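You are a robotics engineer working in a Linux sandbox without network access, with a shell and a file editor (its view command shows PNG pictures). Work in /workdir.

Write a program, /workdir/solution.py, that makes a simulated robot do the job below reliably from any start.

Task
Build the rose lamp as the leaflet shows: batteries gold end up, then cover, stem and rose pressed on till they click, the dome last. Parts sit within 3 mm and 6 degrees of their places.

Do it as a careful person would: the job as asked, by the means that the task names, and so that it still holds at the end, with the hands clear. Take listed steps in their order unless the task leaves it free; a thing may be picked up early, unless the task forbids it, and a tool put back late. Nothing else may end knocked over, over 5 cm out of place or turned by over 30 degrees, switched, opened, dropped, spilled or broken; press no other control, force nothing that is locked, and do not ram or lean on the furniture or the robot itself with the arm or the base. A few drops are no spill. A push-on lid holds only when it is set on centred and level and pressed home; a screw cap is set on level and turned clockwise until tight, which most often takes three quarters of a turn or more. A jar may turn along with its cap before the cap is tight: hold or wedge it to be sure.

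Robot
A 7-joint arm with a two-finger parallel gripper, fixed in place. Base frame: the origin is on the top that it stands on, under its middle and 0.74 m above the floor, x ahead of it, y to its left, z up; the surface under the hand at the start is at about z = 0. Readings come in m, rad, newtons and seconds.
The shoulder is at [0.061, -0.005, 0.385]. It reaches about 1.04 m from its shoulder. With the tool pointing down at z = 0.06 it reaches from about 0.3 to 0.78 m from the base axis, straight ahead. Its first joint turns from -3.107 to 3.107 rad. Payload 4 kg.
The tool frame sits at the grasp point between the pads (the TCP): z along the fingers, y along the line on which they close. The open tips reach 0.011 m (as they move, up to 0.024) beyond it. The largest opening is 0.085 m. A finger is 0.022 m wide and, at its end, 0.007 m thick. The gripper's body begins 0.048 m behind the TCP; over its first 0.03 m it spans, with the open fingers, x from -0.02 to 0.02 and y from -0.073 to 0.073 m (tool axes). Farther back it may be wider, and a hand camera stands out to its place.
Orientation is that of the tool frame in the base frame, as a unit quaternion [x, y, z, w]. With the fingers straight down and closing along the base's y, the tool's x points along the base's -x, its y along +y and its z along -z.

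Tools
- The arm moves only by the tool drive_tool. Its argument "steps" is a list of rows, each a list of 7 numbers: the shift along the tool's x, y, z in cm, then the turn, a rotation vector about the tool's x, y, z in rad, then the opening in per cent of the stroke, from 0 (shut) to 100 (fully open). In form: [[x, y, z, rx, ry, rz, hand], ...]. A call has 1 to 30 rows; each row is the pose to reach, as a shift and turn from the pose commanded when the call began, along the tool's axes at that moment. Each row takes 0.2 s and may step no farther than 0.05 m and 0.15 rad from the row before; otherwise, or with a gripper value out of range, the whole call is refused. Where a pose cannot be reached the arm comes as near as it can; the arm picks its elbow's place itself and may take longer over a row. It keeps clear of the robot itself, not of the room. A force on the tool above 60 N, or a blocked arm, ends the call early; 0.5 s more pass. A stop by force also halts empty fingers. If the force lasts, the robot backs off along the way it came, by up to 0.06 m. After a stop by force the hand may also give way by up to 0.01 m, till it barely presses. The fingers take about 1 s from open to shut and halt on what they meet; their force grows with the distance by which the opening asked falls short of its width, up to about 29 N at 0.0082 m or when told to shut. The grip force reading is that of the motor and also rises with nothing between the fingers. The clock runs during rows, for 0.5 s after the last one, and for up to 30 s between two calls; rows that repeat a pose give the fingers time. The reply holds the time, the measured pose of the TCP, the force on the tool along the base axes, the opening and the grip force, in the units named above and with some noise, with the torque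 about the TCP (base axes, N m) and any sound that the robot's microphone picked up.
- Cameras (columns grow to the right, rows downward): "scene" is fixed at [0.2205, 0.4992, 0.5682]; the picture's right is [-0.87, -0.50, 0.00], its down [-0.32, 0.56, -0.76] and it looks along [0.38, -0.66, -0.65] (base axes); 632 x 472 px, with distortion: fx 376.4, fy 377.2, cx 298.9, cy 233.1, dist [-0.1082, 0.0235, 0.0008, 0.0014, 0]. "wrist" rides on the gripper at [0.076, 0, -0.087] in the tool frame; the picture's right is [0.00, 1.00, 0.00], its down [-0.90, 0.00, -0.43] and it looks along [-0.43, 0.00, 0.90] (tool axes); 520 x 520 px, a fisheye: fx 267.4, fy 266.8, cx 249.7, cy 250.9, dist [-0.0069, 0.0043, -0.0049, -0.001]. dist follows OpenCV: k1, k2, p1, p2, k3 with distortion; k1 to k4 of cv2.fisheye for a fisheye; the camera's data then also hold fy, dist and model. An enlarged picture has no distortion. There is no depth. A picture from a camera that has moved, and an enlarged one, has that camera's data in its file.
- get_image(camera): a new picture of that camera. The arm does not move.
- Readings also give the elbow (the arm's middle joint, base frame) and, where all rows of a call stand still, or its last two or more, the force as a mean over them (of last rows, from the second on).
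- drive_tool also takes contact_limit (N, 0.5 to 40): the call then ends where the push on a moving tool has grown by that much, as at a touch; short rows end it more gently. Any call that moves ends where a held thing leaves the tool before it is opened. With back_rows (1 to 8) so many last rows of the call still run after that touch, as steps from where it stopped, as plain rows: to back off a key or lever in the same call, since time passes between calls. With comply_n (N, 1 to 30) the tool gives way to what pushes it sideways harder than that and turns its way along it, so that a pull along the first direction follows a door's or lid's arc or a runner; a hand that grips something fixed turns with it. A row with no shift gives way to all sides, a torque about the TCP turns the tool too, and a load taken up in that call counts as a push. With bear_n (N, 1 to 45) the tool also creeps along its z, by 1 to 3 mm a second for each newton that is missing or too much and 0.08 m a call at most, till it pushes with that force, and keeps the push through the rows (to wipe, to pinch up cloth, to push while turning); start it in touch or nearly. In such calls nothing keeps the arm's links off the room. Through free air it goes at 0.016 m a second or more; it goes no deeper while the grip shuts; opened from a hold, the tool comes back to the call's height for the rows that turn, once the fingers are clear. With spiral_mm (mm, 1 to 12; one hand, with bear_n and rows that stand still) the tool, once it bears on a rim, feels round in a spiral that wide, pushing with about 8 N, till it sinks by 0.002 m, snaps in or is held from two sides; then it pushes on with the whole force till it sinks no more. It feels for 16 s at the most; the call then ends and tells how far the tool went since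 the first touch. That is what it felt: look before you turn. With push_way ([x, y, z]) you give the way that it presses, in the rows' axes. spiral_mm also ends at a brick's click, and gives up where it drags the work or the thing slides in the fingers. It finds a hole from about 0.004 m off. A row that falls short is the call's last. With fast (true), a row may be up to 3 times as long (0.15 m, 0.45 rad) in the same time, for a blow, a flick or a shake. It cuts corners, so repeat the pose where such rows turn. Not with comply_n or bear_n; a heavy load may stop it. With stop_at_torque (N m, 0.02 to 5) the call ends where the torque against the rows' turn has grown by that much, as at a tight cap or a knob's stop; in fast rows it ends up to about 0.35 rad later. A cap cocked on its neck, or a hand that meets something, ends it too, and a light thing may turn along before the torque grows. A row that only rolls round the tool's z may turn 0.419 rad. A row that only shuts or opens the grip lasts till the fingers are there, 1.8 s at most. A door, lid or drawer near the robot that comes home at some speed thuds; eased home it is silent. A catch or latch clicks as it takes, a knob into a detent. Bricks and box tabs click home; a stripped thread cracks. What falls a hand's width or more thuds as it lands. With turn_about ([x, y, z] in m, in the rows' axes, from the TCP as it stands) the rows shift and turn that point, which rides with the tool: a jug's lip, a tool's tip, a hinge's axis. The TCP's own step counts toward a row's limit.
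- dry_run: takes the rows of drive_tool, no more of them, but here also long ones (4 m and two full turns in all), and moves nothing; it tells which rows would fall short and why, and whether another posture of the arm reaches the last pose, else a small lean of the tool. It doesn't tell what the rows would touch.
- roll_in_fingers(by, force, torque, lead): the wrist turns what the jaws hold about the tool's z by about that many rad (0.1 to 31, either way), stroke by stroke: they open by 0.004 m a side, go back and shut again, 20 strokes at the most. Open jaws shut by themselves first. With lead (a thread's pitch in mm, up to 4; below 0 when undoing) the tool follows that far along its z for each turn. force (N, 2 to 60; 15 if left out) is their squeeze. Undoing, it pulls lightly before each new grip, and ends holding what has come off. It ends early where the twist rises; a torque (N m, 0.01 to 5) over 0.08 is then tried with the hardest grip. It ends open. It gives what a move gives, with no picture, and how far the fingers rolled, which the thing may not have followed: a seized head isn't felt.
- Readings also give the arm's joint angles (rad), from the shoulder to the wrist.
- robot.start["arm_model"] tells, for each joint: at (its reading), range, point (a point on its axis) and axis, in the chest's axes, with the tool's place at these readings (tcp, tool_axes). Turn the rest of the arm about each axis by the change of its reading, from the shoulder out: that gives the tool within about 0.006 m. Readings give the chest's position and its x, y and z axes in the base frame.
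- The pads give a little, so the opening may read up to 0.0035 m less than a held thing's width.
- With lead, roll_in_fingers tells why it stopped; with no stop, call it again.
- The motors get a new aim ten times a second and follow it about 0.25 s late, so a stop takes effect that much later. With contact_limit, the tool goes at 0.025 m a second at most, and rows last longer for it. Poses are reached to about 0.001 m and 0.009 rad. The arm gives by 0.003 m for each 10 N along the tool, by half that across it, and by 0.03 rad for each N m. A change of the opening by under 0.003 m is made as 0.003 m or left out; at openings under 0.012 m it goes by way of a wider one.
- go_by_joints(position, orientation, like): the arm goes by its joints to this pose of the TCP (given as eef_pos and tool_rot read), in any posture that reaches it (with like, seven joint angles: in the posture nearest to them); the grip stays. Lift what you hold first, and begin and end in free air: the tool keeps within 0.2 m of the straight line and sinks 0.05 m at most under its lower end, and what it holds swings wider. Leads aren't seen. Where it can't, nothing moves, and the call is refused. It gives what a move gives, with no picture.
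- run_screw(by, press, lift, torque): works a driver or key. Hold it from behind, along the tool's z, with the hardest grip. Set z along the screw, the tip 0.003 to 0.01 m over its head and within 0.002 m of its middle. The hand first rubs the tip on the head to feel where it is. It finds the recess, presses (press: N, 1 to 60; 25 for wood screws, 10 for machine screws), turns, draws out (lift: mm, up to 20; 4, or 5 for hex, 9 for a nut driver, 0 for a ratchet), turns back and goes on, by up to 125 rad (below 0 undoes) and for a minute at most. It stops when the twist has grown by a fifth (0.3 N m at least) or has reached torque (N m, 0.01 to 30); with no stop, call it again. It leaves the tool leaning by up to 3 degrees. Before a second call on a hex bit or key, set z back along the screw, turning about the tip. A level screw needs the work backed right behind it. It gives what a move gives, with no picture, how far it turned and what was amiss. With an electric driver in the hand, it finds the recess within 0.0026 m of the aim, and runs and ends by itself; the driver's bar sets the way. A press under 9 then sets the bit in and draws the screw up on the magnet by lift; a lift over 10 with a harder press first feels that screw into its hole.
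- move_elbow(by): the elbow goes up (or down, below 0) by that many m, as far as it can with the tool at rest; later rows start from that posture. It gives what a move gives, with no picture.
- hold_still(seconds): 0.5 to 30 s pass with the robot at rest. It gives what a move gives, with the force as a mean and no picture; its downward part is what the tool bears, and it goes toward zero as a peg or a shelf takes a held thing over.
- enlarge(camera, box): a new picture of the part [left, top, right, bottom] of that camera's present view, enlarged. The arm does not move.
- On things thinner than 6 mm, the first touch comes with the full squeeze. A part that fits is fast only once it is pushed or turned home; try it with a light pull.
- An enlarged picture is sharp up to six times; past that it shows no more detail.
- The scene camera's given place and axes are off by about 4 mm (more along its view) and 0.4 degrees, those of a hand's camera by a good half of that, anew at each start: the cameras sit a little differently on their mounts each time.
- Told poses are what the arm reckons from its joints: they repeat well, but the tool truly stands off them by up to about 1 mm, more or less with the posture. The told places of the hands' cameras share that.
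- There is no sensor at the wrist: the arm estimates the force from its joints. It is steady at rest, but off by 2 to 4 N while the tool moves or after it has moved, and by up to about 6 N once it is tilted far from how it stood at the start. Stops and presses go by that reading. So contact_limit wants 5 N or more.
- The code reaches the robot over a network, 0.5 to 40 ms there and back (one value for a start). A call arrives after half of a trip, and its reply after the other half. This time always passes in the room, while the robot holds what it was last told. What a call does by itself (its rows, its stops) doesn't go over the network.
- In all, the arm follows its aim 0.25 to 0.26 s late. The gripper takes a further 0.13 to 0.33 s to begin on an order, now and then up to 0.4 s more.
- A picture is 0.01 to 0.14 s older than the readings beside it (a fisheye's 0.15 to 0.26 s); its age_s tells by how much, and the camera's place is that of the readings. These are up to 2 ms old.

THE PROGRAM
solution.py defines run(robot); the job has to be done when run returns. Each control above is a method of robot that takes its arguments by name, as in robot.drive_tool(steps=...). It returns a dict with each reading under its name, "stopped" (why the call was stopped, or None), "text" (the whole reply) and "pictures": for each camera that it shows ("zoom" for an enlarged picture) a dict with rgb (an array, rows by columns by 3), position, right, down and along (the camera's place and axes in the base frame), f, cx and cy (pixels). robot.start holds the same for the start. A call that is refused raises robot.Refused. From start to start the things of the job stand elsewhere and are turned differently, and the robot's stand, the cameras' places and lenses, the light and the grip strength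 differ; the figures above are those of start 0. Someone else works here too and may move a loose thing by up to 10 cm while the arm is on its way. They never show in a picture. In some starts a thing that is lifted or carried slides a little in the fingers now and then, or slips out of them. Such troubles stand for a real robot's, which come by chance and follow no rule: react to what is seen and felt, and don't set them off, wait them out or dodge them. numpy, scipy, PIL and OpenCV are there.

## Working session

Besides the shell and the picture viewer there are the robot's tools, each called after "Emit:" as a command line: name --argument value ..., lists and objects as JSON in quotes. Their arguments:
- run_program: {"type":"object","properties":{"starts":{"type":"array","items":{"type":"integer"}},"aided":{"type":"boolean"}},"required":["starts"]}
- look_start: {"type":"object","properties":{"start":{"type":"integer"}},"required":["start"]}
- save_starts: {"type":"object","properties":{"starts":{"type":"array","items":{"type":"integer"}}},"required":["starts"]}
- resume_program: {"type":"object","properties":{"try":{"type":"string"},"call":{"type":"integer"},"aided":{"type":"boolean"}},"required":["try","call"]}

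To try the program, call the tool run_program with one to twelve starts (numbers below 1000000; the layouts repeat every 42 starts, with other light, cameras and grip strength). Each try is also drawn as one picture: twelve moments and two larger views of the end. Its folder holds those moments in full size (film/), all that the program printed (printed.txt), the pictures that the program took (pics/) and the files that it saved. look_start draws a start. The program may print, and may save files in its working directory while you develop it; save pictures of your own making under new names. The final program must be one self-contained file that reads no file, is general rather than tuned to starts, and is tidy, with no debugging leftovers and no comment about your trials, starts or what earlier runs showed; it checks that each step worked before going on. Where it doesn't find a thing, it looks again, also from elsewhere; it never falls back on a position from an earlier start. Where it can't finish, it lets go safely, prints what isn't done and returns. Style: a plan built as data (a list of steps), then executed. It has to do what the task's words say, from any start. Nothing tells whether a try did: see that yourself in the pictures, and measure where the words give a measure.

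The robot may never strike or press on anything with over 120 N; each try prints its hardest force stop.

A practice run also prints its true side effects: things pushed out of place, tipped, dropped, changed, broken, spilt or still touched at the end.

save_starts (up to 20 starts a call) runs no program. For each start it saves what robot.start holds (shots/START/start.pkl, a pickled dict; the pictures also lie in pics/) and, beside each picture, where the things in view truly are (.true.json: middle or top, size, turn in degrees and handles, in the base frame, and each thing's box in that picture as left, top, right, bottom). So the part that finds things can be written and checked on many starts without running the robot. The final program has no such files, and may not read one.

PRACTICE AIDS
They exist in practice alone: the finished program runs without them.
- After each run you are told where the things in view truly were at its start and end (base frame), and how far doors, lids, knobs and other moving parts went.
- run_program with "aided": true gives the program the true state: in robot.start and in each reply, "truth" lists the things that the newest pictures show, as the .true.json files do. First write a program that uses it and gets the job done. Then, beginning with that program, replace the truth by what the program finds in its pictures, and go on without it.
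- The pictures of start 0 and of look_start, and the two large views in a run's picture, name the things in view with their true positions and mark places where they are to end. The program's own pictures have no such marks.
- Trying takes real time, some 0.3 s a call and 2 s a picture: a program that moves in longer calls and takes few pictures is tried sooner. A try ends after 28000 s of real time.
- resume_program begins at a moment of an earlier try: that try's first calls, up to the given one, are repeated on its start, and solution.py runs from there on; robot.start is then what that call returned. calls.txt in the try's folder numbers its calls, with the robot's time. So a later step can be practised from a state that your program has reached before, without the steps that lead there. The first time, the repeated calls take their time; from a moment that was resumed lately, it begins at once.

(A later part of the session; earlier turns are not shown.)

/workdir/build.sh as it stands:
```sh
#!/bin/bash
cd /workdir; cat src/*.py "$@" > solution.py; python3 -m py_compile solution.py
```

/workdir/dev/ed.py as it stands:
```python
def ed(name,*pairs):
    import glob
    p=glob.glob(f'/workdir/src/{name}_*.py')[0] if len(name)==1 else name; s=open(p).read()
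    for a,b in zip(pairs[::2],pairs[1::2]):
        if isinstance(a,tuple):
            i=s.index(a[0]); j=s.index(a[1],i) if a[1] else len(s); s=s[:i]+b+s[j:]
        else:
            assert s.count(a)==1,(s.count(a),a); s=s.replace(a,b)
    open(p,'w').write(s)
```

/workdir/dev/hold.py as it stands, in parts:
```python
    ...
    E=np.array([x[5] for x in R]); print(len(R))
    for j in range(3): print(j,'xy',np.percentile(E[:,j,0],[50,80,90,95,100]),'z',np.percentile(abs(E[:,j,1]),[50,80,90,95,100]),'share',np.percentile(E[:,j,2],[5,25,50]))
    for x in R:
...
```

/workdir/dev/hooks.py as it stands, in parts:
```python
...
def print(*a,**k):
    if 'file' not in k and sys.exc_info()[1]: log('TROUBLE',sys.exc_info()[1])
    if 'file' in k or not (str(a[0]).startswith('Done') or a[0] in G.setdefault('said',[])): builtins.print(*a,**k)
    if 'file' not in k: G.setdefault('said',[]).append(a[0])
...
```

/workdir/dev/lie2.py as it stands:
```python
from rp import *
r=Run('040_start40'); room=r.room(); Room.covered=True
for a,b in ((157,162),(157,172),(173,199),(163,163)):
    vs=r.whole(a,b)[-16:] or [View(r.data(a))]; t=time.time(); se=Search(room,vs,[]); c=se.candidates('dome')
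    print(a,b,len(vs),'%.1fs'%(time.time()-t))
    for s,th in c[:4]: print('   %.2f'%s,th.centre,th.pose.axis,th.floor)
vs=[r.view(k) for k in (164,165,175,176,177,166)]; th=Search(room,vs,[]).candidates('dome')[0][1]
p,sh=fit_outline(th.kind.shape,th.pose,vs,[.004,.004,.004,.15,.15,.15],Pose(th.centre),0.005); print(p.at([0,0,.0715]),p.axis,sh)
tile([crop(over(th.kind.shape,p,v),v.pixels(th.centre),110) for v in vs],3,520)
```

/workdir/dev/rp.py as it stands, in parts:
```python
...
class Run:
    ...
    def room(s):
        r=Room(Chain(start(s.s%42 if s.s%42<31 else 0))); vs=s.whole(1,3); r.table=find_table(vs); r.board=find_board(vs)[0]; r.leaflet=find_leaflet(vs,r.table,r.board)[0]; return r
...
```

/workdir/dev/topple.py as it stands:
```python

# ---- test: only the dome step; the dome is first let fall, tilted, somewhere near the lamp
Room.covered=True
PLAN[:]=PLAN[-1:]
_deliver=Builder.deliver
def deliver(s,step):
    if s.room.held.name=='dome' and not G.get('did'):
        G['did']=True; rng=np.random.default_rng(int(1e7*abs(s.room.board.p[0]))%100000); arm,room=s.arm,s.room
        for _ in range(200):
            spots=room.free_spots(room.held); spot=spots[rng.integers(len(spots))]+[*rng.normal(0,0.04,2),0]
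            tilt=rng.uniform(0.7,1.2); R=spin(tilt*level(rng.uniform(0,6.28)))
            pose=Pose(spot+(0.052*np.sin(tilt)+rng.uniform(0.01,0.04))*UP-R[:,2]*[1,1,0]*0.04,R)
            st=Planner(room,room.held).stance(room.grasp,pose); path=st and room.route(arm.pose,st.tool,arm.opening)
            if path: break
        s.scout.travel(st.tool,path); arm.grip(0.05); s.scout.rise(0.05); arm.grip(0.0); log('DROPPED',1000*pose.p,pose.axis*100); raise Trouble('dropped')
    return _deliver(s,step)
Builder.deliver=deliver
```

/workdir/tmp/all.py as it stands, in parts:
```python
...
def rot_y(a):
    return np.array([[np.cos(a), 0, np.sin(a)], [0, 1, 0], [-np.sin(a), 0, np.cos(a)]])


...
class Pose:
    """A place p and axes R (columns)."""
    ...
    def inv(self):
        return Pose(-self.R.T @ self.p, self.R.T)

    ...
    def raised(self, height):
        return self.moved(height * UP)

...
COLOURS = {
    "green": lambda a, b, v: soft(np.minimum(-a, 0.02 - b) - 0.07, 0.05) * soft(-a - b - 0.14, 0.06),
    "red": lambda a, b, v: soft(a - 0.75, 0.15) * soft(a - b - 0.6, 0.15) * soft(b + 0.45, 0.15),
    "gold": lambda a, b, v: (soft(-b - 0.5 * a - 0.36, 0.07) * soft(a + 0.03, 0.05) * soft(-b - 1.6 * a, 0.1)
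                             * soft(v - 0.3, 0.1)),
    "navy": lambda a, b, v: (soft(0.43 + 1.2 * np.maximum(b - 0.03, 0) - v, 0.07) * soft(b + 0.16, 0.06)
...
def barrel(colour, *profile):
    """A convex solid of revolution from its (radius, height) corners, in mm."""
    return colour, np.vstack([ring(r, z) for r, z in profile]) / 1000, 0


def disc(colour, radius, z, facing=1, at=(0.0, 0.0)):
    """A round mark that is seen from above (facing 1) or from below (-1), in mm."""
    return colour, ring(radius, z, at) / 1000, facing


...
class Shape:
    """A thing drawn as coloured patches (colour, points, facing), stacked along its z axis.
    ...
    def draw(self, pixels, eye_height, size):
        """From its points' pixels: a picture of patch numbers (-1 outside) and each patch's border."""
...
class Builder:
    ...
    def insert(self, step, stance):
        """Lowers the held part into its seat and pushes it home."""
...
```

```bash
cd /workdir; python3 -c "
import numpy as np
t=np.linspace(0,np.pi/2,9)[:-1]
print([(round(51.2*np.cos(a)**0.93,1),round(85+36.3*np.sin(a)**0.93,1)) for a in t])"
cat > tmp/e.py <<'EOF'
import sys; sys.path.insert(0,'/workdir/dev')
from ed import ed
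ed('e',
('''        1, Shape(barrel("", (55, -3)''','''        ("gold",), 134'''),
'''        1, Shape(barrel("glass", (51.2, 6), (51.2, 85), (50.3, 92.9), (47.6, 99.9), (43.1, 106), (37.1, 111.3),
                        (29.6, 115.6), (21, 118.7), (11.2, 120.7)),
                 barrel("brass", (52, 0), (52, 4)), disc("mouth", 49.5, 4), disc("mouth", 49.5, -0.01, -1),
                 barrel("gold", (5.9, 121), (4.5, 130)), barrel("gold", (8, 130), (10, 132), (10, 141), (8, 143))),
''')
ed('d','''np.round([patch[1][:, 2].mean() for patch in patches], 9)''','''np.array([np.inf if patch[0] == "glass" else patch[1][:, 2].mean() for patch in patches])''',
'''one with facing None is a flat polygon."""''','''one with facing None is a flat polygon. Glass hides nothing."""''')
ed('j','''        starts = [pads @ Pose([0, 0, 0], rot_y(turn)) @ pads.inv() @ held.raised(-slide)
                  for slide, turn in product((0.0, 0.006, 0.012), (0.0, 0.2, -0.2, 0.45, -0.45))
                  if room.grasp.width > 0.005]  # an edge shows neither
''','''        turns = 0.05 * np.arange(-12, 13) if thing.name == "dome" else (0.0, 0.2, -0.2, 0.45, -0.45)
        starts = [pads @ Pose([0, 0, 0], rot_y(turn)) @ pads.inv() @ held.raised(-slide)
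                  for slide, turn in product((0.0, 0.006, 0.012), turns)
                  if room.grasp.width > 0.005]  # an edge shows neither
''')
EOF
python3 tmp/e.py; cd dev; python3 lie2.py
sed -i 's/for S,turns in ((A,.*/for S,turns in ((KIT["dome"].shape,np.arange(-12,13)*0.05),):/; s/for j in range(3): print/for j in range(1): print/' hold.py; time python3 hold.py 042 039 038
```

```text
[(np.float64(51.2), np.float64(85.0)), (np.float64(50.3), np.float64(92.9)), (np.float64(47.6), np.float64(99.9)), (np.float64(43.1), np.float64(106.0)), (np.float64(37.1), np.float64(111.3)), (np.float64(29.6), np.float64(115.6)), (np.float64(21.0), np.float64(118.7)), (np.float64(11.2), np.float64(120.7))]
157 162 6 1.6s
   0.23 [-0.3361  0.6261  0.052 ] [ 0.9112 -0.412   0.    ] 0.0
   0.16 [0.0392 0.5237 0.052 ] [-0.7978 -0.603   0.    ] 0.0
   0.16 [-0.0178  0.4521  0.0715] [0. 0. 1.] 0.0
157 172 14 6.3s
   0.62 [ 0.3107 -0.1628  0.052 ] [-0.4226 -0.9063  0.    ] 0.0
   0.26 [ 0.2718 -0.2396  0.0715] [0. 0. 1.] 0.0
   0.23 [ 0.3007 -0.2019  0.0715] [0. 0. 1.] 0.0
   0.22 [-0.3216  0.6332  0.052 ] [ 0.8073 -0.5901  0.    ] 0.0
173 199 16 5.2s
   0.48 [ 0.3117 -0.1618  0.052 ] [-0.4292 -0.9032  0.    ] 0.0
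   0.42 [ 0.2976 -0.157   0.052 ] [-0.2051 -0.9788  0.    ] 0.0
   0.26 [ 0.2725 -0.24    0.0715] [0. 0. 1.] 0.0
163 163 1 0.2s
   0.54 [ 0.3106 -0.1646  0.052 ] [-0.4067 -0.9135  0.    ] 0.0
   0.38 [ 0.3051 -0.1071  0.0715] [0. 0. 1.] 0.0
   0.22 [ 0.3053 -0.2071  0.052 ] [0.0175 0.9998 0.    ] 0.0
   0.16 [ 0.3243 -0.0442  0.0715] [0. 0. 1.] 0.0
[ 0.3117 -0.1627  0.052 ] [-0.4338 -0.9009 -0.0166] 0.8055555555555556
130
0 xy [ 0.7392  1.0699  1.3077  1.6333 30.983 ] z [0.5041 0.9187 3.057  5.4785 7.2469] share [0.2464 0.5122 0.6283]
042_start41 45 tilt 29 first 28.7 ang 7 31.0 -5.1 sh 0.22/0.22
real	6m45.551s
user	13m6.792s
sys	0m1.313s
```

```bash
cd /workdir; cat > tmp/e.py <<'EOF'
import sys; sys.path.insert(0,'/workdir/dev')
from ed import ed
ed('e',
'''(11.2, 120.7)),
''','''(11.2, 120.7)), barrel("", (55, -3), (55, 7)),
''')
ed('d',('''    A patch is the hull''','''    def draw('''),'''    A patch is the hull of its points; one with facing None is a flat polygon. A patch of glass hides
    nothing. Nor does one without a colour, which only leaves open what is seen there."""

    def __init__(self, *patches):
        self.colours = np.array([patch[0] for patch in patches] + [""])
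        self.vague = np.array([patch[0] not in (*COLOURS, "glass") for patch in patches] + [False])
        self.facing = [patch[2] for patch in patches]
        self.points = np.vstack([patch[1] for patch in patches])
        self.first = np.cumsum([0] + [len(patch[1]) for patch in patches])
        self.height = np.array([np.inf if patch[0] in ("glass", "") else patch[1][:, 2].mean() for patch in patches])

''')
EOF
python3 tmp/e.py; cd dev; python3 lie2.py; cd ..; sed -i 's/tilt=rng.uniform(0.7,1.2)/tilt=rng.uniform(1.0,1.45)/' dev/topple.py;  ./build.sh dev/hooks.py dev/topple.py; python3 -c "import solution"
```

```text
157 162 6 1.3s
   0.19 [-0.3361  0.6261  0.052 ] [ 0.9112 -0.412   0.    ] 0.0
   0.15 [ 0.3107 -0.163   0.052 ] [-0.4695 -0.8829  0.    ] 0.0
   0.13 [0.0382 0.5247 0.052 ] [-0.7978 -0.603   0.    ] 0.0
157 172 14 4.5s
   0.64 [ 0.3107 -0.1628  0.052 ] [-0.4226 -0.9063  0.    ] 0.0
   0.26 [ 0.2718 -0.2396  0.0715] [0. 0. 1.] 0.0
   0.23 [ 0.3007 -0.2019  0.0715] [0. 0. 1.] 0.0
   0.15 [-0.3016  0.662   0.052 ] [ 0.2952 -0.9554  0.    ] 0.0
173 199 16 3.8s
   0.48 [ 0.3105 -0.1629  0.052 ] [-0.4226 -0.9063  0.    ] 0.0
   0.26 [ 0.2725 -0.24    0.0715] [0. 0. 1.] 0.0
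163 163 1 0.1s
   0.53 [ 0.3106 -0.1646  0.052 ] [-0.4067 -0.9135  0.    ] 0.0
   0.26 [ 0.3051 -0.1071  0.0715] [0. 0. 1.] 0.0
[ 0.3117 -0.1627  0.052 ] [-0.4334 -0.901  -0.0171] 0.75
```

Emit:
run_program --starts '[40,41,3,8,12,17,22,25,29,33,36,85]' --aided true

```text
start 40: the program ran to its end; ended at 1165 s after 767 calls; force stops 0; side effects: pressed on leaflet ledge0 with the arm or base; picture: runs/043_start40/film.png
truly, at the start (base frame, m): lamp base middle [0.361, 0.128, 0.02], turned -39.0 degrees; battery middle [0.523, 0.423, 0.025], turned 151.0 degrees; battery middle [0.556, 0.392, 0.025], turned -40.0 degrees; battery middle [0.659, 0.332, 0.025], turned -166.0 degrees; leaf pick middle [0.605, 0.251, 0.042], turned -135.0 degrees; leaf pick middle [0.562, 0.208, 0.042], turned -135.0 degrees; lamp dome middle [0.341, -0.066, 0.072], turned 36.0 degrees; battery cover middle [0.58, 0.127, 0.037], turned -135.0 degrees; light stem middle [0.602, 0.33, 0.006], turned -75.0 degrees; lamp rose middle [0.694, 0.216, 0.038], turned -177.0 degrees; lamp parts board middle [0.541, 0.23, 0.009], turned -135.0 degrees; rose lamp leaflet middle [0.657, -0.028, 0.133], turned -135.0 degrees
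truly, at the end (base frame, m): lamp base middle [0.361, 0.128, 0.02], turned -39.0 degrees; battery middle [0.523, 0.423, 0.025], turned 151.0 degrees; battery middle [0.556, 0.392, 0.025], turned -40.0 degrees; battery middle [0.659, 0.332, 0.025], turned -166.0 degrees; leaf pick middle [0.605, 0.251, 0.042], turned -135.0 degrees; lamp dome middle [0.434, 0.387, 0.082], turned 69.0 degrees; battery cover middle [0.58, 0.127, 0.037], turned -135.0 degrees; light stem middle [0.602, 0.33, 0.006], turned -75.0 degrees; lamp rose middle [0.694, 0.216, 0.038], turned -177.0 degrees; lamp parts board middle [0.541, 0.23, 0.009], turned -135.0 degrees
set the dome over it all: dropped
set the dome over it all: the arm was stopped in row 8: the arm was blocked (upper arm on something outside); the commanded pose is now the measured one
set the dome over it all: the arm was stopped in row 2: the arm was blocked (upper arm on something outside); the commanded pose is now the measured one
set the dome over it all: the part slipped out of the fingers
set the dome over it all: a part is no longer where it was
set the dome over it all: the dome is no longer where it was
Stopped: it failed too often. Not done: set the dome over it all.

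start 41: the program ran to its end; ended at 1141 s after 695 calls; force stops 0; side effects: none; picture: runs/043_start41/film.png
truly, at the start (base frame, m): lamp base middle [0.468, 0.076, 0.02], turned 175.0 degrees; battery middle [0.498, 0.423, 0.025], turned -13.0 degrees; battery middle [0.541, 0.403, 0.025], turned -119.0 degrees; battery middle [0.484, 0.32, 0.025], turned -60.0 degrees; leaf pick middle [0.675, 0.251, 0.042], turned -135.0 degrees; leaf pick middle [0.633, 0.208, 0.042], turned -135.0 degrees; lamp dome middle [0.376, -0.062, 0.072], turned 131.0 degrees; battery cover middle [0.651, 0.127, 0.037], turned -135.0 degrees; light stem middle [0.809, 0.253, 0.006], turned 1.0 degrees; lamp rose middle [0.691, 0.348, 0.02], turned 16.0 degrees; lamp parts board middle [0.612, 0.23, 0.009], turned -135.0 degrees
truly, at the end (base frame, m): lamp base middle [0.468, 0.076, 0.02], turned 175.0 degrees; battery middle [0.498, 0.423, 0.025], turned -13.0 degrees; battery middle [0.541, 0.403, 0.025], turned -119.0 degrees; battery middle [0.484, 0.32, 0.025], turned -60.0 degrees; leaf pick middle [0.675, 0.251, 0.042], turned -135.0 degrees; leaf pick middle [0.633, 0.208, 0.042], turned -135.0 degrees; lamp dome middle [0.468, 0.076, 0.099], turned 66.0 degrees; battery cover middle [0.651, 0.127, 0.037], turned -135.0 degrees; light stem middle [0.809, 0.253, 0.006], turned 1.0 degrees; lamp rose middle [0.691, 0.348, 0.02], turned 16.0 degrees; lamp parts board middle [0.612, 0.23, 0.009], turned -135.0 degrees; rose lamp leaflet middle [0.728, -0.028, 0.133], turned -135.0 degrees
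set the dome over it all: dropped
set the dome over it all: the fingers did not shut on the dome

start 3: the program ran to its end; ended at 363 s after 207 calls; force stops 0; side effects: none; picture: runs/043_start3/film.png
truly, at the start (base frame, m): lamp base middle [0.463, 0.155, 0.02], turned -140.0 degrees; battery middle [0.57, 0.433, 0.025], turned 169.0 degrees; battery middle [0.482, 0.438, 0.025], turned -138.0 degrees; battery middle [0.72, 0.371, 0.025], turned 76.0 degrees; leaf pick middle [0.711, 0.286, 0.042], turned -135.0 degrees; leaf pick middle [0.668, 0.244, 0.042], turned -135.0 degrees; lamp dome middle [0.342, -0.043, 0.072], turned -155.0 degrees; battery cover middle [0.686, 0.162, 0.037], turned -135.0 degrees; light stem middle [0.789, 0.316, 0.006], turned 127.0 degrees; lamp rose middle [0.626, 0.21, 0.038], turned 70.0 degrees; rose lamp leaflet middle [0.75, -0.01, 0.133], turned -135.0 degrees; lamp parts board middle [0.647, 0.265, 0.009], turned -135.0 degrees
truly, at the end (base frame, m): lamp base middle [0.463, 0.155, 0.02], turned -140.0 degrees; battery middle [0.57, 0.433, 0.025], turned 169.0 degrees; battery middle [0.482, 0.438, 0.025], turned -138.0 degrees; battery middle [0.72, 0.371, 0.025], turned 76.0 degrees; leaf pick middle [0.711, 0.286, 0.042], turned -135.0 degrees; leaf pick middle [0.668, 0.244, 0.042], turned -135.0 degrees; lamp dome middle [0.464, 0.155, 0.099], turned 134.0 degrees; battery cover middle [0.686, 0.162, 0.037], turned -135.0 degrees; light stem middle [0.789, 0.316, 0.006], turned 127.0 degrees; lamp rose middle [0.626, 0.21, 0.038], turned 70.0 degrees; lamp parts board middle [0.647, 0.265, 0.009], turned -135.0 degrees; rose lamp leaflet middle [0.75, -0.01, 0.133],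 turned -135.0 degrees
set the dome over it all: dropped

start 8: the program ran to its end; ended at 409 s after 246 calls; force stops 0; side effects: none; picture: runs/043_start8/film.png
truly, at the start (base frame, m): lamp base middle [0.335, 0.173, 0.02], turned 4.0 degrees; battery middle [0.599, 0.414, 0.025], turned 151.0 degrees; battery middle [0.412, 0.43, 0.025], turned -96.0 degrees; battery middle [0.447, 0.352, 0.025], turned 88.0 degrees; leaf pick middle [0.64, 0.286, 0.042], turned -135.0 degrees; leaf pick middle [0.598, 0.244, 0.042], turned -135.0 degrees; lamp dome middle [0.401, -0.036, 0.072], turned -125.0 degrees; battery cover middle [0.615, 0.163, 0.037], turned -135.0 degrees; light stem middle [0.516, 0.262, 0.029], turned -135.0 degrees; lamp rose middle [0.574, 0.467, 0.02], turned -168.0 degrees; rose lamp leaflet middle [0.693, 0.007, 0.133], turned -135.0 degrees
truly, at the end (base frame, m): lamp base middle [0.335, 0.173, 0.02], turned 4.0 degrees; battery middle [0.599, 0.414, 0.025], turned 151.0 degrees; battery middle [0.412, 0.43, 0.025], turned -96.0 degrees; battery middle [0.447, 0.352, 0.025], turned 88.0 degrees; leaf pick middle [0.64, 0.286, 0.042], turned -135.0 degrees; leaf pick middle [0.598, 0.244, 0.042], turned -135.0 degrees; lamp dome middle [0.335, 0.174, 0.099], turned 171.0 degrees; battery cover middle [0.615, 0.163, 0.037], turned -135.0 degrees; light stem middle [0.516, 0.262, 0.029], turned -135.0 degrees; lamp rose middle [0.574, 0.467, 0.02], turned -168.0 degrees; lamp parts board middle [0.576, 0.265, 0.009], turned -135.0 degrees; rose lamp leaflet middle [0.693, 0.007, 0.133], turned -135.0 degrees
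set the dome over it all: dropped

start 12: the program ran to its end; ended at 749 s after 434 calls; force stops 0; side effects: none; picture: runs/043_start12/film.png
truly, at the start (base frame, m): lamp base middle [0.44, 0.153, 0.02], turned -51.0 degrees; battery middle [0.698, 0.409, 0.025], turned 100.0 degrees; battery middle [0.493, 0.427, 0.025], turned -116.0 degrees; battery middle [0.534, 0.307, 0.029], turned -135.0 degrees; leaf pick middle [0.711, 0.286, 0.042], turned -135.0 degrees; leaf pick middle [0.668, 0.244, 0.042], turned -135.0 degrees; lamp dome middle [0.424, -0.095, 0.072], turned 170.0 degrees; battery cover middle [0.686, 0.162, 0.037], turned -135.0 degrees; light stem middle [0.791, 0.31, 0.006], turned -46.0 degrees; lamp rose middle [0.677, 0.348, 0.038], turned -131.0 degrees
truly, at the end (base frame, m): lamp base middle [0.44, 0.153, 0.02], turned -51.0 degrees; battery middle [0.698, 0.409, 0.025], turned 100.0 degrees; battery middle [0.493, 0.427, 0.025], turned -116.0 degrees; battery middle [0.534, 0.307, 0.029], turned -135.0 degrees; leaf pick middle [0.711, 0.286, 0.042], turned -135.0 degrees; leaf pick middle [0.668, 0.244, 0.042], turned -135.0 degrees; lamp dome middle [0.44, 0.154, 0.099], turned 112.0 degrees; battery cover middle [0.686, 0.162, 0.037], turned -135.0 degrees; light stem middle [0.791, 0.31, 0.006], turned -46.0 degrees; lamp rose middle [0.677, 0.348, 0.038], turned -131.0 degrees; lamp parts board middle [0.647, 0.265, 0.009], turned -135.0 degrees; rose lamp leaflet middle [0.763, 0.007, 0.133], turned -135.0 degrees
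set the dome over it all: dropped
set the dome over it all: the dome is no longer where it was
set the dome over it all: the fingers did not shut on the dome

start 17: the program ran to its end; ended at 393 s after 226 calls; force stops 0; side effects: none; picture: runs/043_start17/film.png
truly, at the start (base frame, m): lamp base middle [0.237, 0.337, 0.02], turned 71.0 degrees; battery middle [-0.075, 0.579, 0.025], turned 114.0 degrees; battery middle [0.066, 0.558, 0.025], turned 118.0 degrees; battery middle [0.337, 0.687, 0.025], turned 158.0 degrees; leaf pick middle [0.25, 0.605, 0.042], turned -90.0 degrees; leaf pick middle [0.25, 0.545, 0.042], turned -90.0 degrees; lamp dome middle [0.263, 0.13, 0.072], turned -120.0 degrees; battery cover middle [0.32, 0.5, 0.037], turned -90.0 degrees; light stem middle [0.293, 0.683, 0.006], turned 84.0 degrees; lamp rose middle [0.201, 0.663, 0.02], turned -107.0 degrees; rose lamp leaflet middle [0.484, 0.46, 0.133], turned -89.0 degrees
truly, at the end (base frame, m): lamp base middle [0.237, 0.337, 0.02], turned 71.0 degrees; battery middle [-0.075, 0.579, 0.025], turned 114.0 degrees; battery middle [0.066, 0.558, 0.025], turned 118.0 degrees; battery middle [0.337, 0.687, 0.025], turned 158.0 degrees; leaf pick middle [0.25, 0.605, 0.042], turned -90.0 degrees; leaf pick middle [0.25, 0.545, 0.042], turned -90.0 degrees; lamp dome middle [0.237, 0.336, 0.099], turned -151.0 degrees; battery cover middle [0.32, 0.5, 0.037], turned -90.0 degrees; light stem middle [0.293, 0.683, 0.006], turned 84.0 degrees; lamp rose middle [0.201, 0.663, 0.02], turned -107.0 degrees; rose lamp leaflet middle [0.484, 0.46, 0.133], turned -89.0 degrees; lamp parts board middle [0.22, 0.545, 0.009], turned -90.0 degrees
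set the dome over it all: dropped

start 22: the program ran to its end; ended at 554 s after 326 calls; force stops 0; side effects: none; picture: runs/043_start22/film.png
truly, at the start (base frame, m): lamp base middle [0.413, 0.068, 0.02], turned -52.0 degrees; battery middle [0.538, 0.373, 0.025], turned 164.0 degrees; battery middle [0.482, 0.374, 0.025], turned 87.0 degrees; battery middle [0.534, 0.237, 0.029], turned -135.0 degrees; leaf pick middle [0.711, 0.216, 0.042], turned -135.0 degrees; leaf pick middle [0.668, 0.173, 0.042], turned -135.0 degrees; lamp dome middle [0.443, -0.128, 0.072], turned -20.0 degrees; battery cover middle [0.686, 0.092, 0.037], turned -135.0 degrees; light stem middle [0.77, 0.285, 0.006], turned -26.0 degrees; lamp rose middle [0.685, 0.383, 0.02], turned 39.0 degrees; rose lamp leaflet middle [0.763, -0.064, 0.133], turned -135.0 degrees; lamp parts board middle [0.647, 0.194, 0.009], turned -135.0 degrees
truly, at the end (base frame, m): lamp base middle [0.413, 0.068, 0.02], turned -52.0 degrees; battery middle [0.538, 0.373, 0.025], turned 164.0 degrees; battery middle [0.482, 0.374, 0.025], turned 87.0 degrees; battery middle [0.534, 0.237, 0.029], turned -135.0 degrees; leaf pick middle [0.711, 0.216, 0.042], turned -135.0 degrees; leaf pick middle [0.668, 0.173, 0.042], turned -135.0 degrees; lamp dome middle [0.413, 0.068, 0.099], turned -96.0 degrees; battery cover middle [0.686, 0.092, 0.037], turned -135.0 degrees; light stem middle [0.77, 0.285, 0.006], turned -26.0 degrees; lamp rose middle [0.685, 0.383, 0.02], turned 39.0 degrees; lamp parts board middle [0.647, 0.194, 0.009], turned -135.0 degrees; rose lamp leaflet middle [0.763, -0.064, 0.133], turned -135.0 degrees
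set the dome over it all: dropped

start 25: the program ran to its end; ended at 647 s after 366 calls; force stops 0; side effects: none; picture: runs/043_start25/film.png
truly, at the start (base frame, m): lamp base middle [0.484, 0.012, 0.02], turned 154.0 degrees; battery middle [0.566, 0.331, 0.025], turned -85.0 degrees; battery middle [0.656, 0.339, 0.025], turned -24.0 degrees; battery middle [0.534, 0.237, 0.029], turned -135.0 degrees; leaf pick middle [0.711, 0.216, 0.042], turned -135.0 degrees; leaf pick middle [0.668, 0.173, 0.042], turned -135.0 degrees; lamp dome middle [0.36, -0.106, 0.072], turned -137.0 degrees; battery cover middle [0.686, 0.092, 0.037], turned -135.0 degrees; light stem middle [0.799, 0.237, 0.006], turned 119.0 degrees; lamp rose middle [0.583, 0.203, 0.038], turned 164.0 degrees; lamp parts board middle [0.647, 0.194, 0.009], turned -135.0 degrees; rose lamp leaflet middle [0.763, -0.064, 0.133], turned -135.0 degrees
truly, at the end (base frame, m): lamp base middle [0.484, 0.012, 0.02], turned 154.0 degrees; battery middle [0.566, 0.331, 0.025], turned -85.0 degrees; battery middle [0.656, 0.339, 0.025], turned -24.0 degrees; battery middle [0.534, 0.237, 0.029], turned -135.0 degrees; leaf pick middle [0.711, 0.216, 0.042], turned -135.0 degrees; leaf pick middle [0.668, 0.173, 0.042], turned -135.0 degrees; lamp dome middle [0.483, 0.012, 0.099], turned -59.0 degrees; battery cover middle [0.686, 0.092, 0.037], turned -135.0 degrees; light stem middle [0.799, 0.237, 0.006], turned 119.0 degrees; lamp rose middle [0.583, 0.203, 0.038], turned 164.0 degrees; rose lamp leaflet middle [0.763, -0.064, 0.133], turned -135.0 degrees; lamp parts board middle [0.647, 0.194, 0.009], turned -135.0 degrees
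set the dome over it all: dropped

start 29: the program ran to its end; ended at 389 s after 244 calls; force stops 0; side effects: none; picture: runs/043_start29/film.png
truly, at the start (base frame, m): lamp base middle [0.283, 0.201, 0.02], turned -2.0 degrees; battery middle [0.38, 0.463, 0.025], turned -55.0 degrees; battery middle [0.445, 0.424, 0.025], turned 70.0 degrees; battery middle [0.428, 0.343, 0.029], turned -135.0 degrees; leaf pick middle [0.605, 0.322, 0.042], turned -135.0 degrees; leaf pick middle [0.562, 0.279, 0.042], turned -135.0 degrees; lamp dome middle [0.333, -0.084, 0.072], turned 42.0 degrees; battery cover middle [0.58, 0.198, 0.037], turned -135.0 degrees; light stem middle [0.481, 0.297, 0.029], turned -135.0 degrees; lamp rose middle [0.583, 0.481, 0.02], turned -78.0 degrees; rose lamp leaflet middle [0.657, 0.042, 0.133], turned -135.0 degrees; lamp parts board middle [0.541, 0.3, 0.009], turned -135.0 degrees
truly, at the end (base frame, m): lamp base middle [0.283, 0.201, 0.02], turned -2.0 degrees; battery middle [0.38, 0.463, 0.025], turned -55.0 degrees; battery middle [0.445, 0.424, 0.025], turned 70.0 degrees; battery middle [0.428, 0.343, 0.029], turned -135.0 degrees; leaf pick middle [0.605, 0.322, 0.042], turned -135.0 degrees; leaf pick middle [0.562, 0.279, 0.042], turned -135.0 degrees; lamp dome middle [0.284, 0.201, 0.099], turned 22.0 degrees; battery cover middle [0.58, 0.198, 0.037], turned -135.0 degrees; light stem middle [0.481, 0.297, 0.029], turned -135.0 degrees; lamp rose middle [0.583, 0.481, 0.02], turned -78.0 degrees; lamp parts board middle [0.541, 0.3, 0.009], turned -135.0 degrees; rose lamp leaflet middle [0.657, 0.042, 0.133], turned -135.0 degrees
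set the dome over it all: dropped

start 33: the program ran to its end; ended at 526 s after 295 calls; force stops 0; side effects: none; picture: runs/043_start33/film.png
truly, at the start (base frame, m): lamp base middle [0.371, 0.086, 0.02], turned -58.0 degrees; battery middle [0.505, 0.416, 0.025], turned 89.0 degrees; battery middle [0.479, 0.304, 0.025], turned -125.0 degrees; battery middle [0.499, 0.202, 0.029], turned -135.0 degrees; leaf pick middle [0.675, 0.18, 0.042], turned -135.0 degrees; leaf pick middle [0.633, 0.138, 0.042], turned -135.0 degrees; lamp dome middle [0.347, -0.146, 0.072], turned 156.0 degrees; battery cover middle [0.651, 0.057, 0.037], turned -135.0 degrees; light stem middle [0.778, 0.199, 0.006], turned -44.0 degrees; lamp rose middle [0.715, 0.279, 0.02], turned 95.0 degrees; rose lamp leaflet middle [0.728, -0.089, 0.133], turned -135.0 degrees; lamp parts board middle [0.612, 0.159, 0.009], turned -135.0 degrees
truly, at the end (base frame, m): lamp base middle [0.371, 0.086, 0.02], turned -58.0 degrees; battery middle [0.505, 0.416, 0.025], turned 89.0 degrees; battery middle [0.479, 0.304, 0.025], turned -125.0 degrees; battery middle [0.499, 0.202, 0.029], turned -135.0 degrees; leaf pick middle [0.675, 0.18, 0.042], turned -135.0 degrees; leaf pick middle [0.633, 0.138, 0.042], turned -135.0 degrees; lamp dome middle [0.371, 0.086, 0.099], turned 58.0 degrees; battery cover middle [0.651, 0.057, 0.037], turned -135.0 degrees; light stem middle [0.778, 0.199, 0.006], turned -44.0 degrees; lamp rose middle [0.715, 0.279, 0.02], turned 95.0 degrees; lamp parts board middle [0.612, 0.159, 0.009], turned -135.0 degrees; rose lamp leaflet middle [0.728, -0.089, 0.133], turned -135.0 degrees
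set the dome over it all: dropped

start 36: the program ran to its end; ended at 410 s after 238 calls; force stops 0; side effects: none; picture: runs/043_start36/film.png
truly, at the start (base frame, m): lamp base middle [0.445, 0.025, 0.02], turned -73.0 degrees; battery middle [0.491, 0.317, 0.025], turned -60.0 degrees; battery middle [0.503, 0.431, 0.025], turned 58.0 degrees; battery middle [0.678, 0.316, 0.025], turned -162.0 degrees; leaf pick middle [0.675, 0.18, 0.042], turned -135.0 degrees; leaf pick middle [0.633, 0.138, 0.042], turned -135.0 degrees; lamp dome middle [0.407, -0.202, 0.072], turned 15.0 degrees; battery cover middle [0.651, 0.056, 0.037], turned -135.0 degrees; light stem middle [0.503, 0.203, 0.024], turned -147.0 degrees; lamp rose middle [0.733, 0.228, 0.02], turned -14.0 degrees; rose lamp leaflet middle [0.738, -0.095, 0.133], turned -135.0 degrees; lamp parts board middle [0.612, 0.159, 0.009], turned -135.0 degrees
truly, at the end (base frame, m): lamp base middle [0.445, 0.025, 0.02], turned -73.0 degrees; battery middle [0.491, 0.317, 0.025], turned -60.0 degrees; battery middle [0.503, 0.431, 0.025], turned 58.0 degrees; battery middle [0.678, 0.316, 0.025], turned -162.0 degrees; leaf pick middle [0.675, 0.18, 0.042], turned -135.0 degrees; leaf pick middle [0.633, 0.138, 0.042], turned -135.0 degrees; lamp dome middle [0.446, 0.025, 0.099], turned 31.0 degrees; battery cover middle [0.651, 0.056, 0.037], turned -135.0 degrees; light stem middle [0.503, 0.203, 0.024], turned -147.0 degrees; lamp rose middle [0.733, 0.228, 0.02], turned -14.0 degrees; lamp parts board middle [0.612, 0.159, 0.009], turned -135.0 degrees; rose lamp leaflet middle [0.738, -0.095, 0.133], turned -135.0 degrees
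set the dome over it all: dropped

start 85: the program ran to its end; ended at 523 s after 281 calls; force stops 0; side effects: none; picture: runs/043_start85/film.png
truly, at the start (base frame, m): lamp base middle [0.342, 0.183, 0.02], turned -21.0 degrees; battery middle [0.509, 0.471, 0.025], turned 132.0 degrees; battery middle [0.503, 0.342, 0.029], turned -137.0 degrees; battery middle [0.463, 0.304, 0.029], turned -137.0 degrees; leaf pick middle [0.639, 0.276, 0.042], turned -137.0 degrees; leaf pick middle [0.595, 0.235, 0.042], turned -137.0 degrees; lamp dome middle [0.36, -0.036, 0.072], turned 57.0 degrees; battery cover middle [0.609, 0.153, 0.037], turned -137.0 degrees; light stem middle [0.514, 0.256, 0.029], turned -137.0 degrees; lamp rose middle [0.679, 0.352, 0.02], turned -141.0 degrees; rose lamp leaflet middle [0.693, 0.007, 0.133], turned -135.0 degrees; lamp parts board middle [0.574, 0.257, 0.009], turned -137.0 degrees
truly, at the end (base frame, m): lamp base middle [0.342, 0.183, 0.02], turned -21.0 degrees; battery middle [0.509, 0.471, 0.025], turned 132.0 degrees; battery middle [0.503, 0.342, 0.029], turned -137.0 degrees; battery middle [0.463, 0.304, 0.029], turned -137.0 degrees; leaf pick middle [0.639, 0.276, 0.042], turned -137.0 degrees; leaf pick middle [0.595, 0.235, 0.042], turned -137.0 degrees; lamp dome middle [0.217, -0.051, 0.052], turned -9.0 degrees; battery cover middle [0.609, 0.153, 0.037], turned -137.0 degrees; light stem middle [0.514, 0.256, 0.029], turned -137.0 degrees; lamp rose middle [0.679, 0.352, 0.02], turned -141.0 degrees; lamp parts board middle [0.574, 0.257, 0.009], turned -137.0 degrees; rose lamp leaflet middle [0.693, 0.007, 0.133], turned -135.0 degrees
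set the dome over it all: dropped
set the dome over it all: a part is no longer where it was
set the dome over it all: the dome is no longer where it was
set the dome over it all: no clear way leads there
Stopped: it failed too often. Not done: set the dome over it all.
The hand could not get clear: no clear way leads there.
```

```bash
cd /workdir; for s in 40 85; do echo == $s; sed -n '/DROPPED/,$p' runs/043_start$s/log.txt | grep -v "  board\|  base share" | cut -c1-170 | head -70; done
```

```text
== 40
[104 p18 177/249s] DROPPED [328.8 340.8  65.1] [ 18.5 -84.7  49.8]
[104 p18 177/249s] TROUBLE dropped
[127 p24 211/290s]   measure rose True floor 0.0 share 0.31 err[ 0.7 -0.1  1.2] tilt 9/0 yaw -0/-177.0 
[151 p30 246/325s]   measure dome True floor 0.0 share 0.58 err[-0.1 -0.  -3.4] tilt 88/90 yaw -62/27.0 
[151 p30 246/325s]   found 6 ['dome[195 146  49]'] missing []
[159 p32 257/340s]   measure dome True floor 0.0 share 0.47 err[-0.2 -0.2 -3.4] tilt 88/90 yaw -62/27.0 
[159 p32 257/341s]   pick dome w20 c1.1 lean 58 roll -0 ease 0.41 op 36 to [400. 500.   0.]
[168 p32 275/351s]       drive_tool {} p [230.9  75.5 209.7] F [1.5, 3.2, 2.1] op 15.9  the arm was blocked (upper arm on something outside) 
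[169 p32 276/351s]       drive_tool {} p [226.8  78.2 215.7] F [-0.3, 2.2, 2.2] op 15.9  the arm was blocked (upper arm on something outside) 
[169 p32 276/351s] TROUBLE the arm was stopped in row 8: the arm was blocked (upper arm on something outside); the commanded pose is now the measured one
[171 p32 278/353s]       drive_tool {} p [226.9  78.7 217.8] F [0.3, 3.7, 3.6] op 15.9  the arm was blocked (upper arm on something outside) 
[172 p32 279/354s] TROUBLE the arm was stopped in row 2: the arm was blocked (upper arm on something outside); the commanded pose is now the measured one
[187 p36 304/380s]   measure battery True floor 0.0 share 0.65 err[ 0.6 -0.   0.3] tilt 0/0 yaw -0/-166.0 
[202 p39 330/411s]   measure dome True floor 0.0 share 0.47 err[ 1.2 -0.5 -0. ] tilt 90/90 yaw -62/27.0 
[213 p42 349/434s]   measure dome True floor 0.0 share 0.50 err[ 1.2  0.1 -0. ] tilt 90/90 yaw -63/27.0 
[213 p42 349/437s]   pick dome w20 c1.1 lean 25 roll -15 ease 0.15 op 36 to [340. 440.   0.]
[223 p43 369/449s]   picked: last look share 0.44 moved [ 0.1  0.  -0. ] rot [-0. -0. -0.] op 19.7 g 32.5
[226 p43 380/456s]   put down c1.5 lean 70 roll 0 ease 0.78 op 36 [340. 440.   0.] [0. 0. 1.]
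[229 p44 382/491s]    hold share 0.01 best 0.36 moved [ 15.4  -0.  -84.1] rot [ 0.  34.3 -0. ] err[ 35.7 -57.4  -1.9] tilt 34/23 yaw 138/-162.0
[229 p44 382/491s]    DRIFT dome [-11.6   2.   20.8] -23
[266 p51 450/551s]   measure dome True floor 0.0 share 0.53 err[ 1.1  0.6 -0. ] tilt 90/90 yaw -56/-146.0 
[274 p53 463/562s]   measure dome True floor 0.0 share 0.53 err[ 1.  1. -0.] tilt 90/90 yaw -56/-146.0 
[274 p53 463/563s]   pick dome w20 c0.8 lean 50 roll -0 ease 0.84 op 36 to [400. 500.   0.]
[287 p54 485/575s]   picked: last look share 0.54 moved [ 0.2 -0.1  0. ] rot [ 0.   0.  -0.1] op 19.7 g 32.6
[291 p54 498/583s]   put down c0.5 lean 40 roll -0 ease 0.88 op 36 [400. 500.   0.] [0. 0. 1.]
[294 p55 500/596s]    hold share 0.44 best 0.50 moved [0.4 1.6 1.9] rot [-0.3  0.4 -0.3] err[-0.1 -0.4 -1.4] tilt 1/1 yaw 135/33.0
[320 p60 546/629s]   measure dome True floor 0.0 share 0.53 err[ 1.1  0.3 -0.5] tilt 0/0 yaw 0/33.0 
[320 p60 546/629s]   pick dome w20 c0.0 lean 0 roll -0 ease 0.85 op 36 to [362.2 128.3  27. ]
[329 p61 562/637s]   picked: last look share 0.52 moved [ 0.1  0.1 -0. ] rot [0. 0. 0.] op 20.0 g 32.9
[329 p61 562/637s]   insert c0.1 lean 0 roll -0 ease 0.33 op 36
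[330 p61 564/639s]       drive_tool {} p [433.1 357.5 233.6] F [1.6, 0.1, -1.4] op 0.0  the held thing left the tool 
[330 p61 564/639s] TROUBLE the part slipped out of the fingers
[361 p69 605/675s]   measure dome True floor 0.0 share 0.55 err[ 0.5 -0.2 -0.5] tilt 0/0 yaw -0/48.0 
[361 p69 605/675s]   found 6 ['dome[433 434  71]'] missing []
[367 p71 615/683s]   measure dome True floor 0.0 share 0.56 err[ 0.5 -0.3 -0.5] tilt 0/0 yaw 0/48.0 
[367 p71 615/684s]   pick dome w20 c0.0 lean 0 roll 0 ease 0.76 op 36 to [362.2 128.3  27. ]
[378 p72 631/692s]   picked: last look share 0.55 moved [-0.  0. -0.] rot [-0.  0.  0.] op 19.7 g 32.9
[378 p72 631/692s]   insert c0.1 lean 0 roll 0 ease 0.33 op 36
[379 p72 633/694s]       drive_tool {} p [442.  345.4 222.1] F [0.8, 1.1, 0.6] op 0.0  the held thing left the tool 
[379 p72 633/694s] TROUBLE the part slipped out of the fingers
[394 p76 655/709s]   measure battery True floor 0.0 share 0.58 err[ 0.7 -0.2  0.3] tilt 0/0 yaw -0/-166.0 
[406 p80 672/723s]   found 6 ['dome[422 401  72]'] missing []
[416 p82 687/734s]   measure dome False floor 0.0 share 0.11 err[-14.2  10.6 -10.5] tilt 0/13 yaw -0/69.0 
[416 p82 687/734s] TROUBLE a part is no longer where it was
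[435 p88 711/752s]   found 6 ['dome[423 396  72]'] missing []
[443 p90 724/761s]   measure dome False floor 0.0 share 0.11 err[-10.6  11.1 -10.5] tilt 0/13 yaw -0/69.0 
[443 p90 724/761s] TROUBLE a part is no longer where it was
[464 p96 749/782s]   found 6 ['dome[421 401  72]'] missing []
[474 p98 765/792s]   measure dome False floor 0.0 share 0.11 err[-13.9  10.6 -10.5] tilt 0/13 yaw -0/69.0 
[474 p98 765/792s] TROUBLE a part is no longer where it was
[493 p104 786/810s]   found 6 ['dome[423 396  72]'] missing []
[501 p106 799/818s]   measure dome True floor 0.0 share 0.12 err[-10.4  10.9 -10.5] tilt 0/13 yaw -0/69.0 
[501 p106 799/819s]   pick dome w20 c0.0 lean 10 roll 0 ease 0.94 op 36 to [362.2 128.3  27. ]
[505 p107 806/822s] TROUBLE the dome is no longer where it was
[529 p113 841/846s]   measure dome False floor 0.0 share 0.12 err[ -6.1   9.3 -10.5] tilt 0/13 yaw -0/69.0 
[529 p113 841/846s] TROUBLE a part is no longer where it was
[548 p119 864/865s]   found 6 ['dome[420 399  72]'] missing []
[558 p121 880/875s]   measure dome False floor 0.0 share 0.11 err[ -5.8   9.2 -10.5] tilt 0/13 yaw -0/69.0 
[558 p121 880/875s] TROUBLE a part is no longer where it was
[577 p127 902/892s]   found 6 ['dome[423 396  72]'] missing []
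[587 p129 916/901s]   measure dome True floor 0.0 share 0.13 err[-10.6  11.1 -10.5] tilt 0/13 yaw -0/69.0 
[587 p129 916/901s]   pick dome w20 c0.0 lean 10 roll -0 ease 0.93 op 36 to [362.2 128.3  27. ]
[593 p130 927/906s] TROUBLE the dome is no longer where it was
[616 p136 961/930s]   measure dome False floor 0.0 share 0.08 err[-10.4  11.9 -10.5] tilt 0/13 yaw -0/69.0 
[616 p136 961/930s] TROUBLE a part is no longer where it was
[629 p140 984/944s]   measure battery True floor 0.0 share 0.66 err[0.6 0.2 0.3] tilt 0/0 yaw -0/-166.0 
[643 p144 1002/956s]   found 6 ['dome[418 401  72]'] missing []
[653 p146 1018/966s]   measure dome False floor 0.0 share 0.10 err[-13.4  10.5 -10.5] tilt 0/13 yaw -0/69.0 
[653 p146 1018/966s] TROUBLE a part is no longer where it was
[672 p152 1039/982s]   found 6 ['dome[423 396  72]'] missing []
== 85
[74 p14 140/213s] DROPPED [ 386.5 -119.3   81. ] [-50.8  78.7  35.1]
[74 p14 140/213s] TROUBLE dropped
[98 p21 176/258s]   measure battery True floor 0.018 share 0.53 err[ 0.7 -1.2  0.3] tilt 0/0 yaw 0/-137.0 
[132 p29 227/320s]   measure dome True floor 0.0 share 0.19 err[ 1.5  2.1 15.6] tilt 111/121 yaw 111/-128.0 
[132 p29 227/320s]   found 7 ['dome[309  -4  69]'] missing []
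[140 p31 239/335s]   measure dome False floor 0.0 share 0.19 err[ 1.1  2.7 15.6] tilt 111/121 yaw 111/-128.0 
[140 p31 239/335s] TROUBLE a part is no longer where it was
[156 p36 262/370s]   measure battery True floor 0.0 share 0.63 err[-0.3 -0.9  0.3] tilt 0/0 yaw -0/132.0 
[194 p46 321/453s]   measure dome True floor 0.0 share 0.35 err[-0.3 -1.4  2.1] tilt 106/121 yaw 114/-128.0 
[194 p46 321/453s]   found 7 ['dome[307  -7  55]'] missing []
[204 p48 337/476s]   measure dome True floor 0.0 share 0.35 err[ 0.9 -1.6  2.1] tilt 106/121 yaw 114/-128.0 
[204 p48 337/477s]   pick dome w20 c0.9 lean 46 roll -0 ease 0.24 op 36 to [250.  20.   0.]
[213 p49 357/489s] TROUBLE the dome is no longer where it was
[238 p55 397/532s]   measure dome True floor 0.0 share 0.48 err[-0.1 -0.3  0.1] tilt 121/121 yaw 120/-128.0 
[238 p55 397/532s]   pick dome w20 c1.0 lean 51 roll -0 ease 0.25 op 36 to [280. -70.   0.]
[254 p56 432/551s]   picked: last look share 0.46 moved [ 0.3  0.5 -0. ] rot [-0.  -0.   0.5] op 19.9 g 29.2
[255 p56 437/556s] TROUBLE no clear way leads there
[256 p56 440/560s] TROUBLE no clear way leads there
[257 p56 443/564s] TROUBLE no clear way leads there
[258 p56 446/568s] TROUBLE no clear way leads there
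[259 p56 449/571s] TROUBLE no clear way leads there
[260 p56 451/574s] TROUBLE no clear way leads there
[261 p56 454/577s] TROUBLE no clear way leads there
[262 p56 457/580s] TROUBLE no clear way leads there
[263 p56 460/584s] TROUBLE no clear way leads there
[264 p56 463/587s] TROUBLE no clear way leads there
[265 p56 466/592s] TROUBLE no clear way leads there
[266 p56 469/595s] TROUBLE no clear way leads there
[267 p56 471/598s] TROUBLE no clear way leads there
[268 p56 474/601s] TROUBLE no clear way leads there
[269 p56 477/605s] TROUBLE no clear way leads there
[270 p56 480/608s] TROUBLE no clear way leads there
[271 p56 482/611s] TROUBLE no clear way leads there
[271 p56 482/611s] TROUBLE it failed too often
[277 p56 518/632s]       drive_tool {'contact_limit': 5} p [271.8  53.6  28.3] F [-0.5, -0.5, -0.4] op 19.9  touch 
[281 p56 523/634s] TROUBLE no clear way leads there
[281 p56 523/634s] end stray 0.077 shelf 0.113
```

```bash
cd /workdir && cat build.sh && wc -l src/*.py && ls runs | tail -20
```

```text
#!/bin/bash
cd /workdir; cat src/*.py "$@" > solution.py; python3 -m py_compile solution.py
   177 src/a_geom.py
   233 src/b_arm.py
   163 src/c_cam.py
   174 src/d_shape.py
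   118 src/e_kit.py
   178 src/f_find.py
   200 src/g_room.py
   167 src/h_plan.py
   277 src/i_scout.py
   422 src/j_job.py
  2109 total
040_start38
040_start39
040_start40
040_start41
042_start3
042_start40
042_start41
042_start8
043_start12
043_start17
043_start22
043_start25
043_start29
043_start3
043_start33
043_start36
043_start40
043_start41
043_start8
043_start85
```

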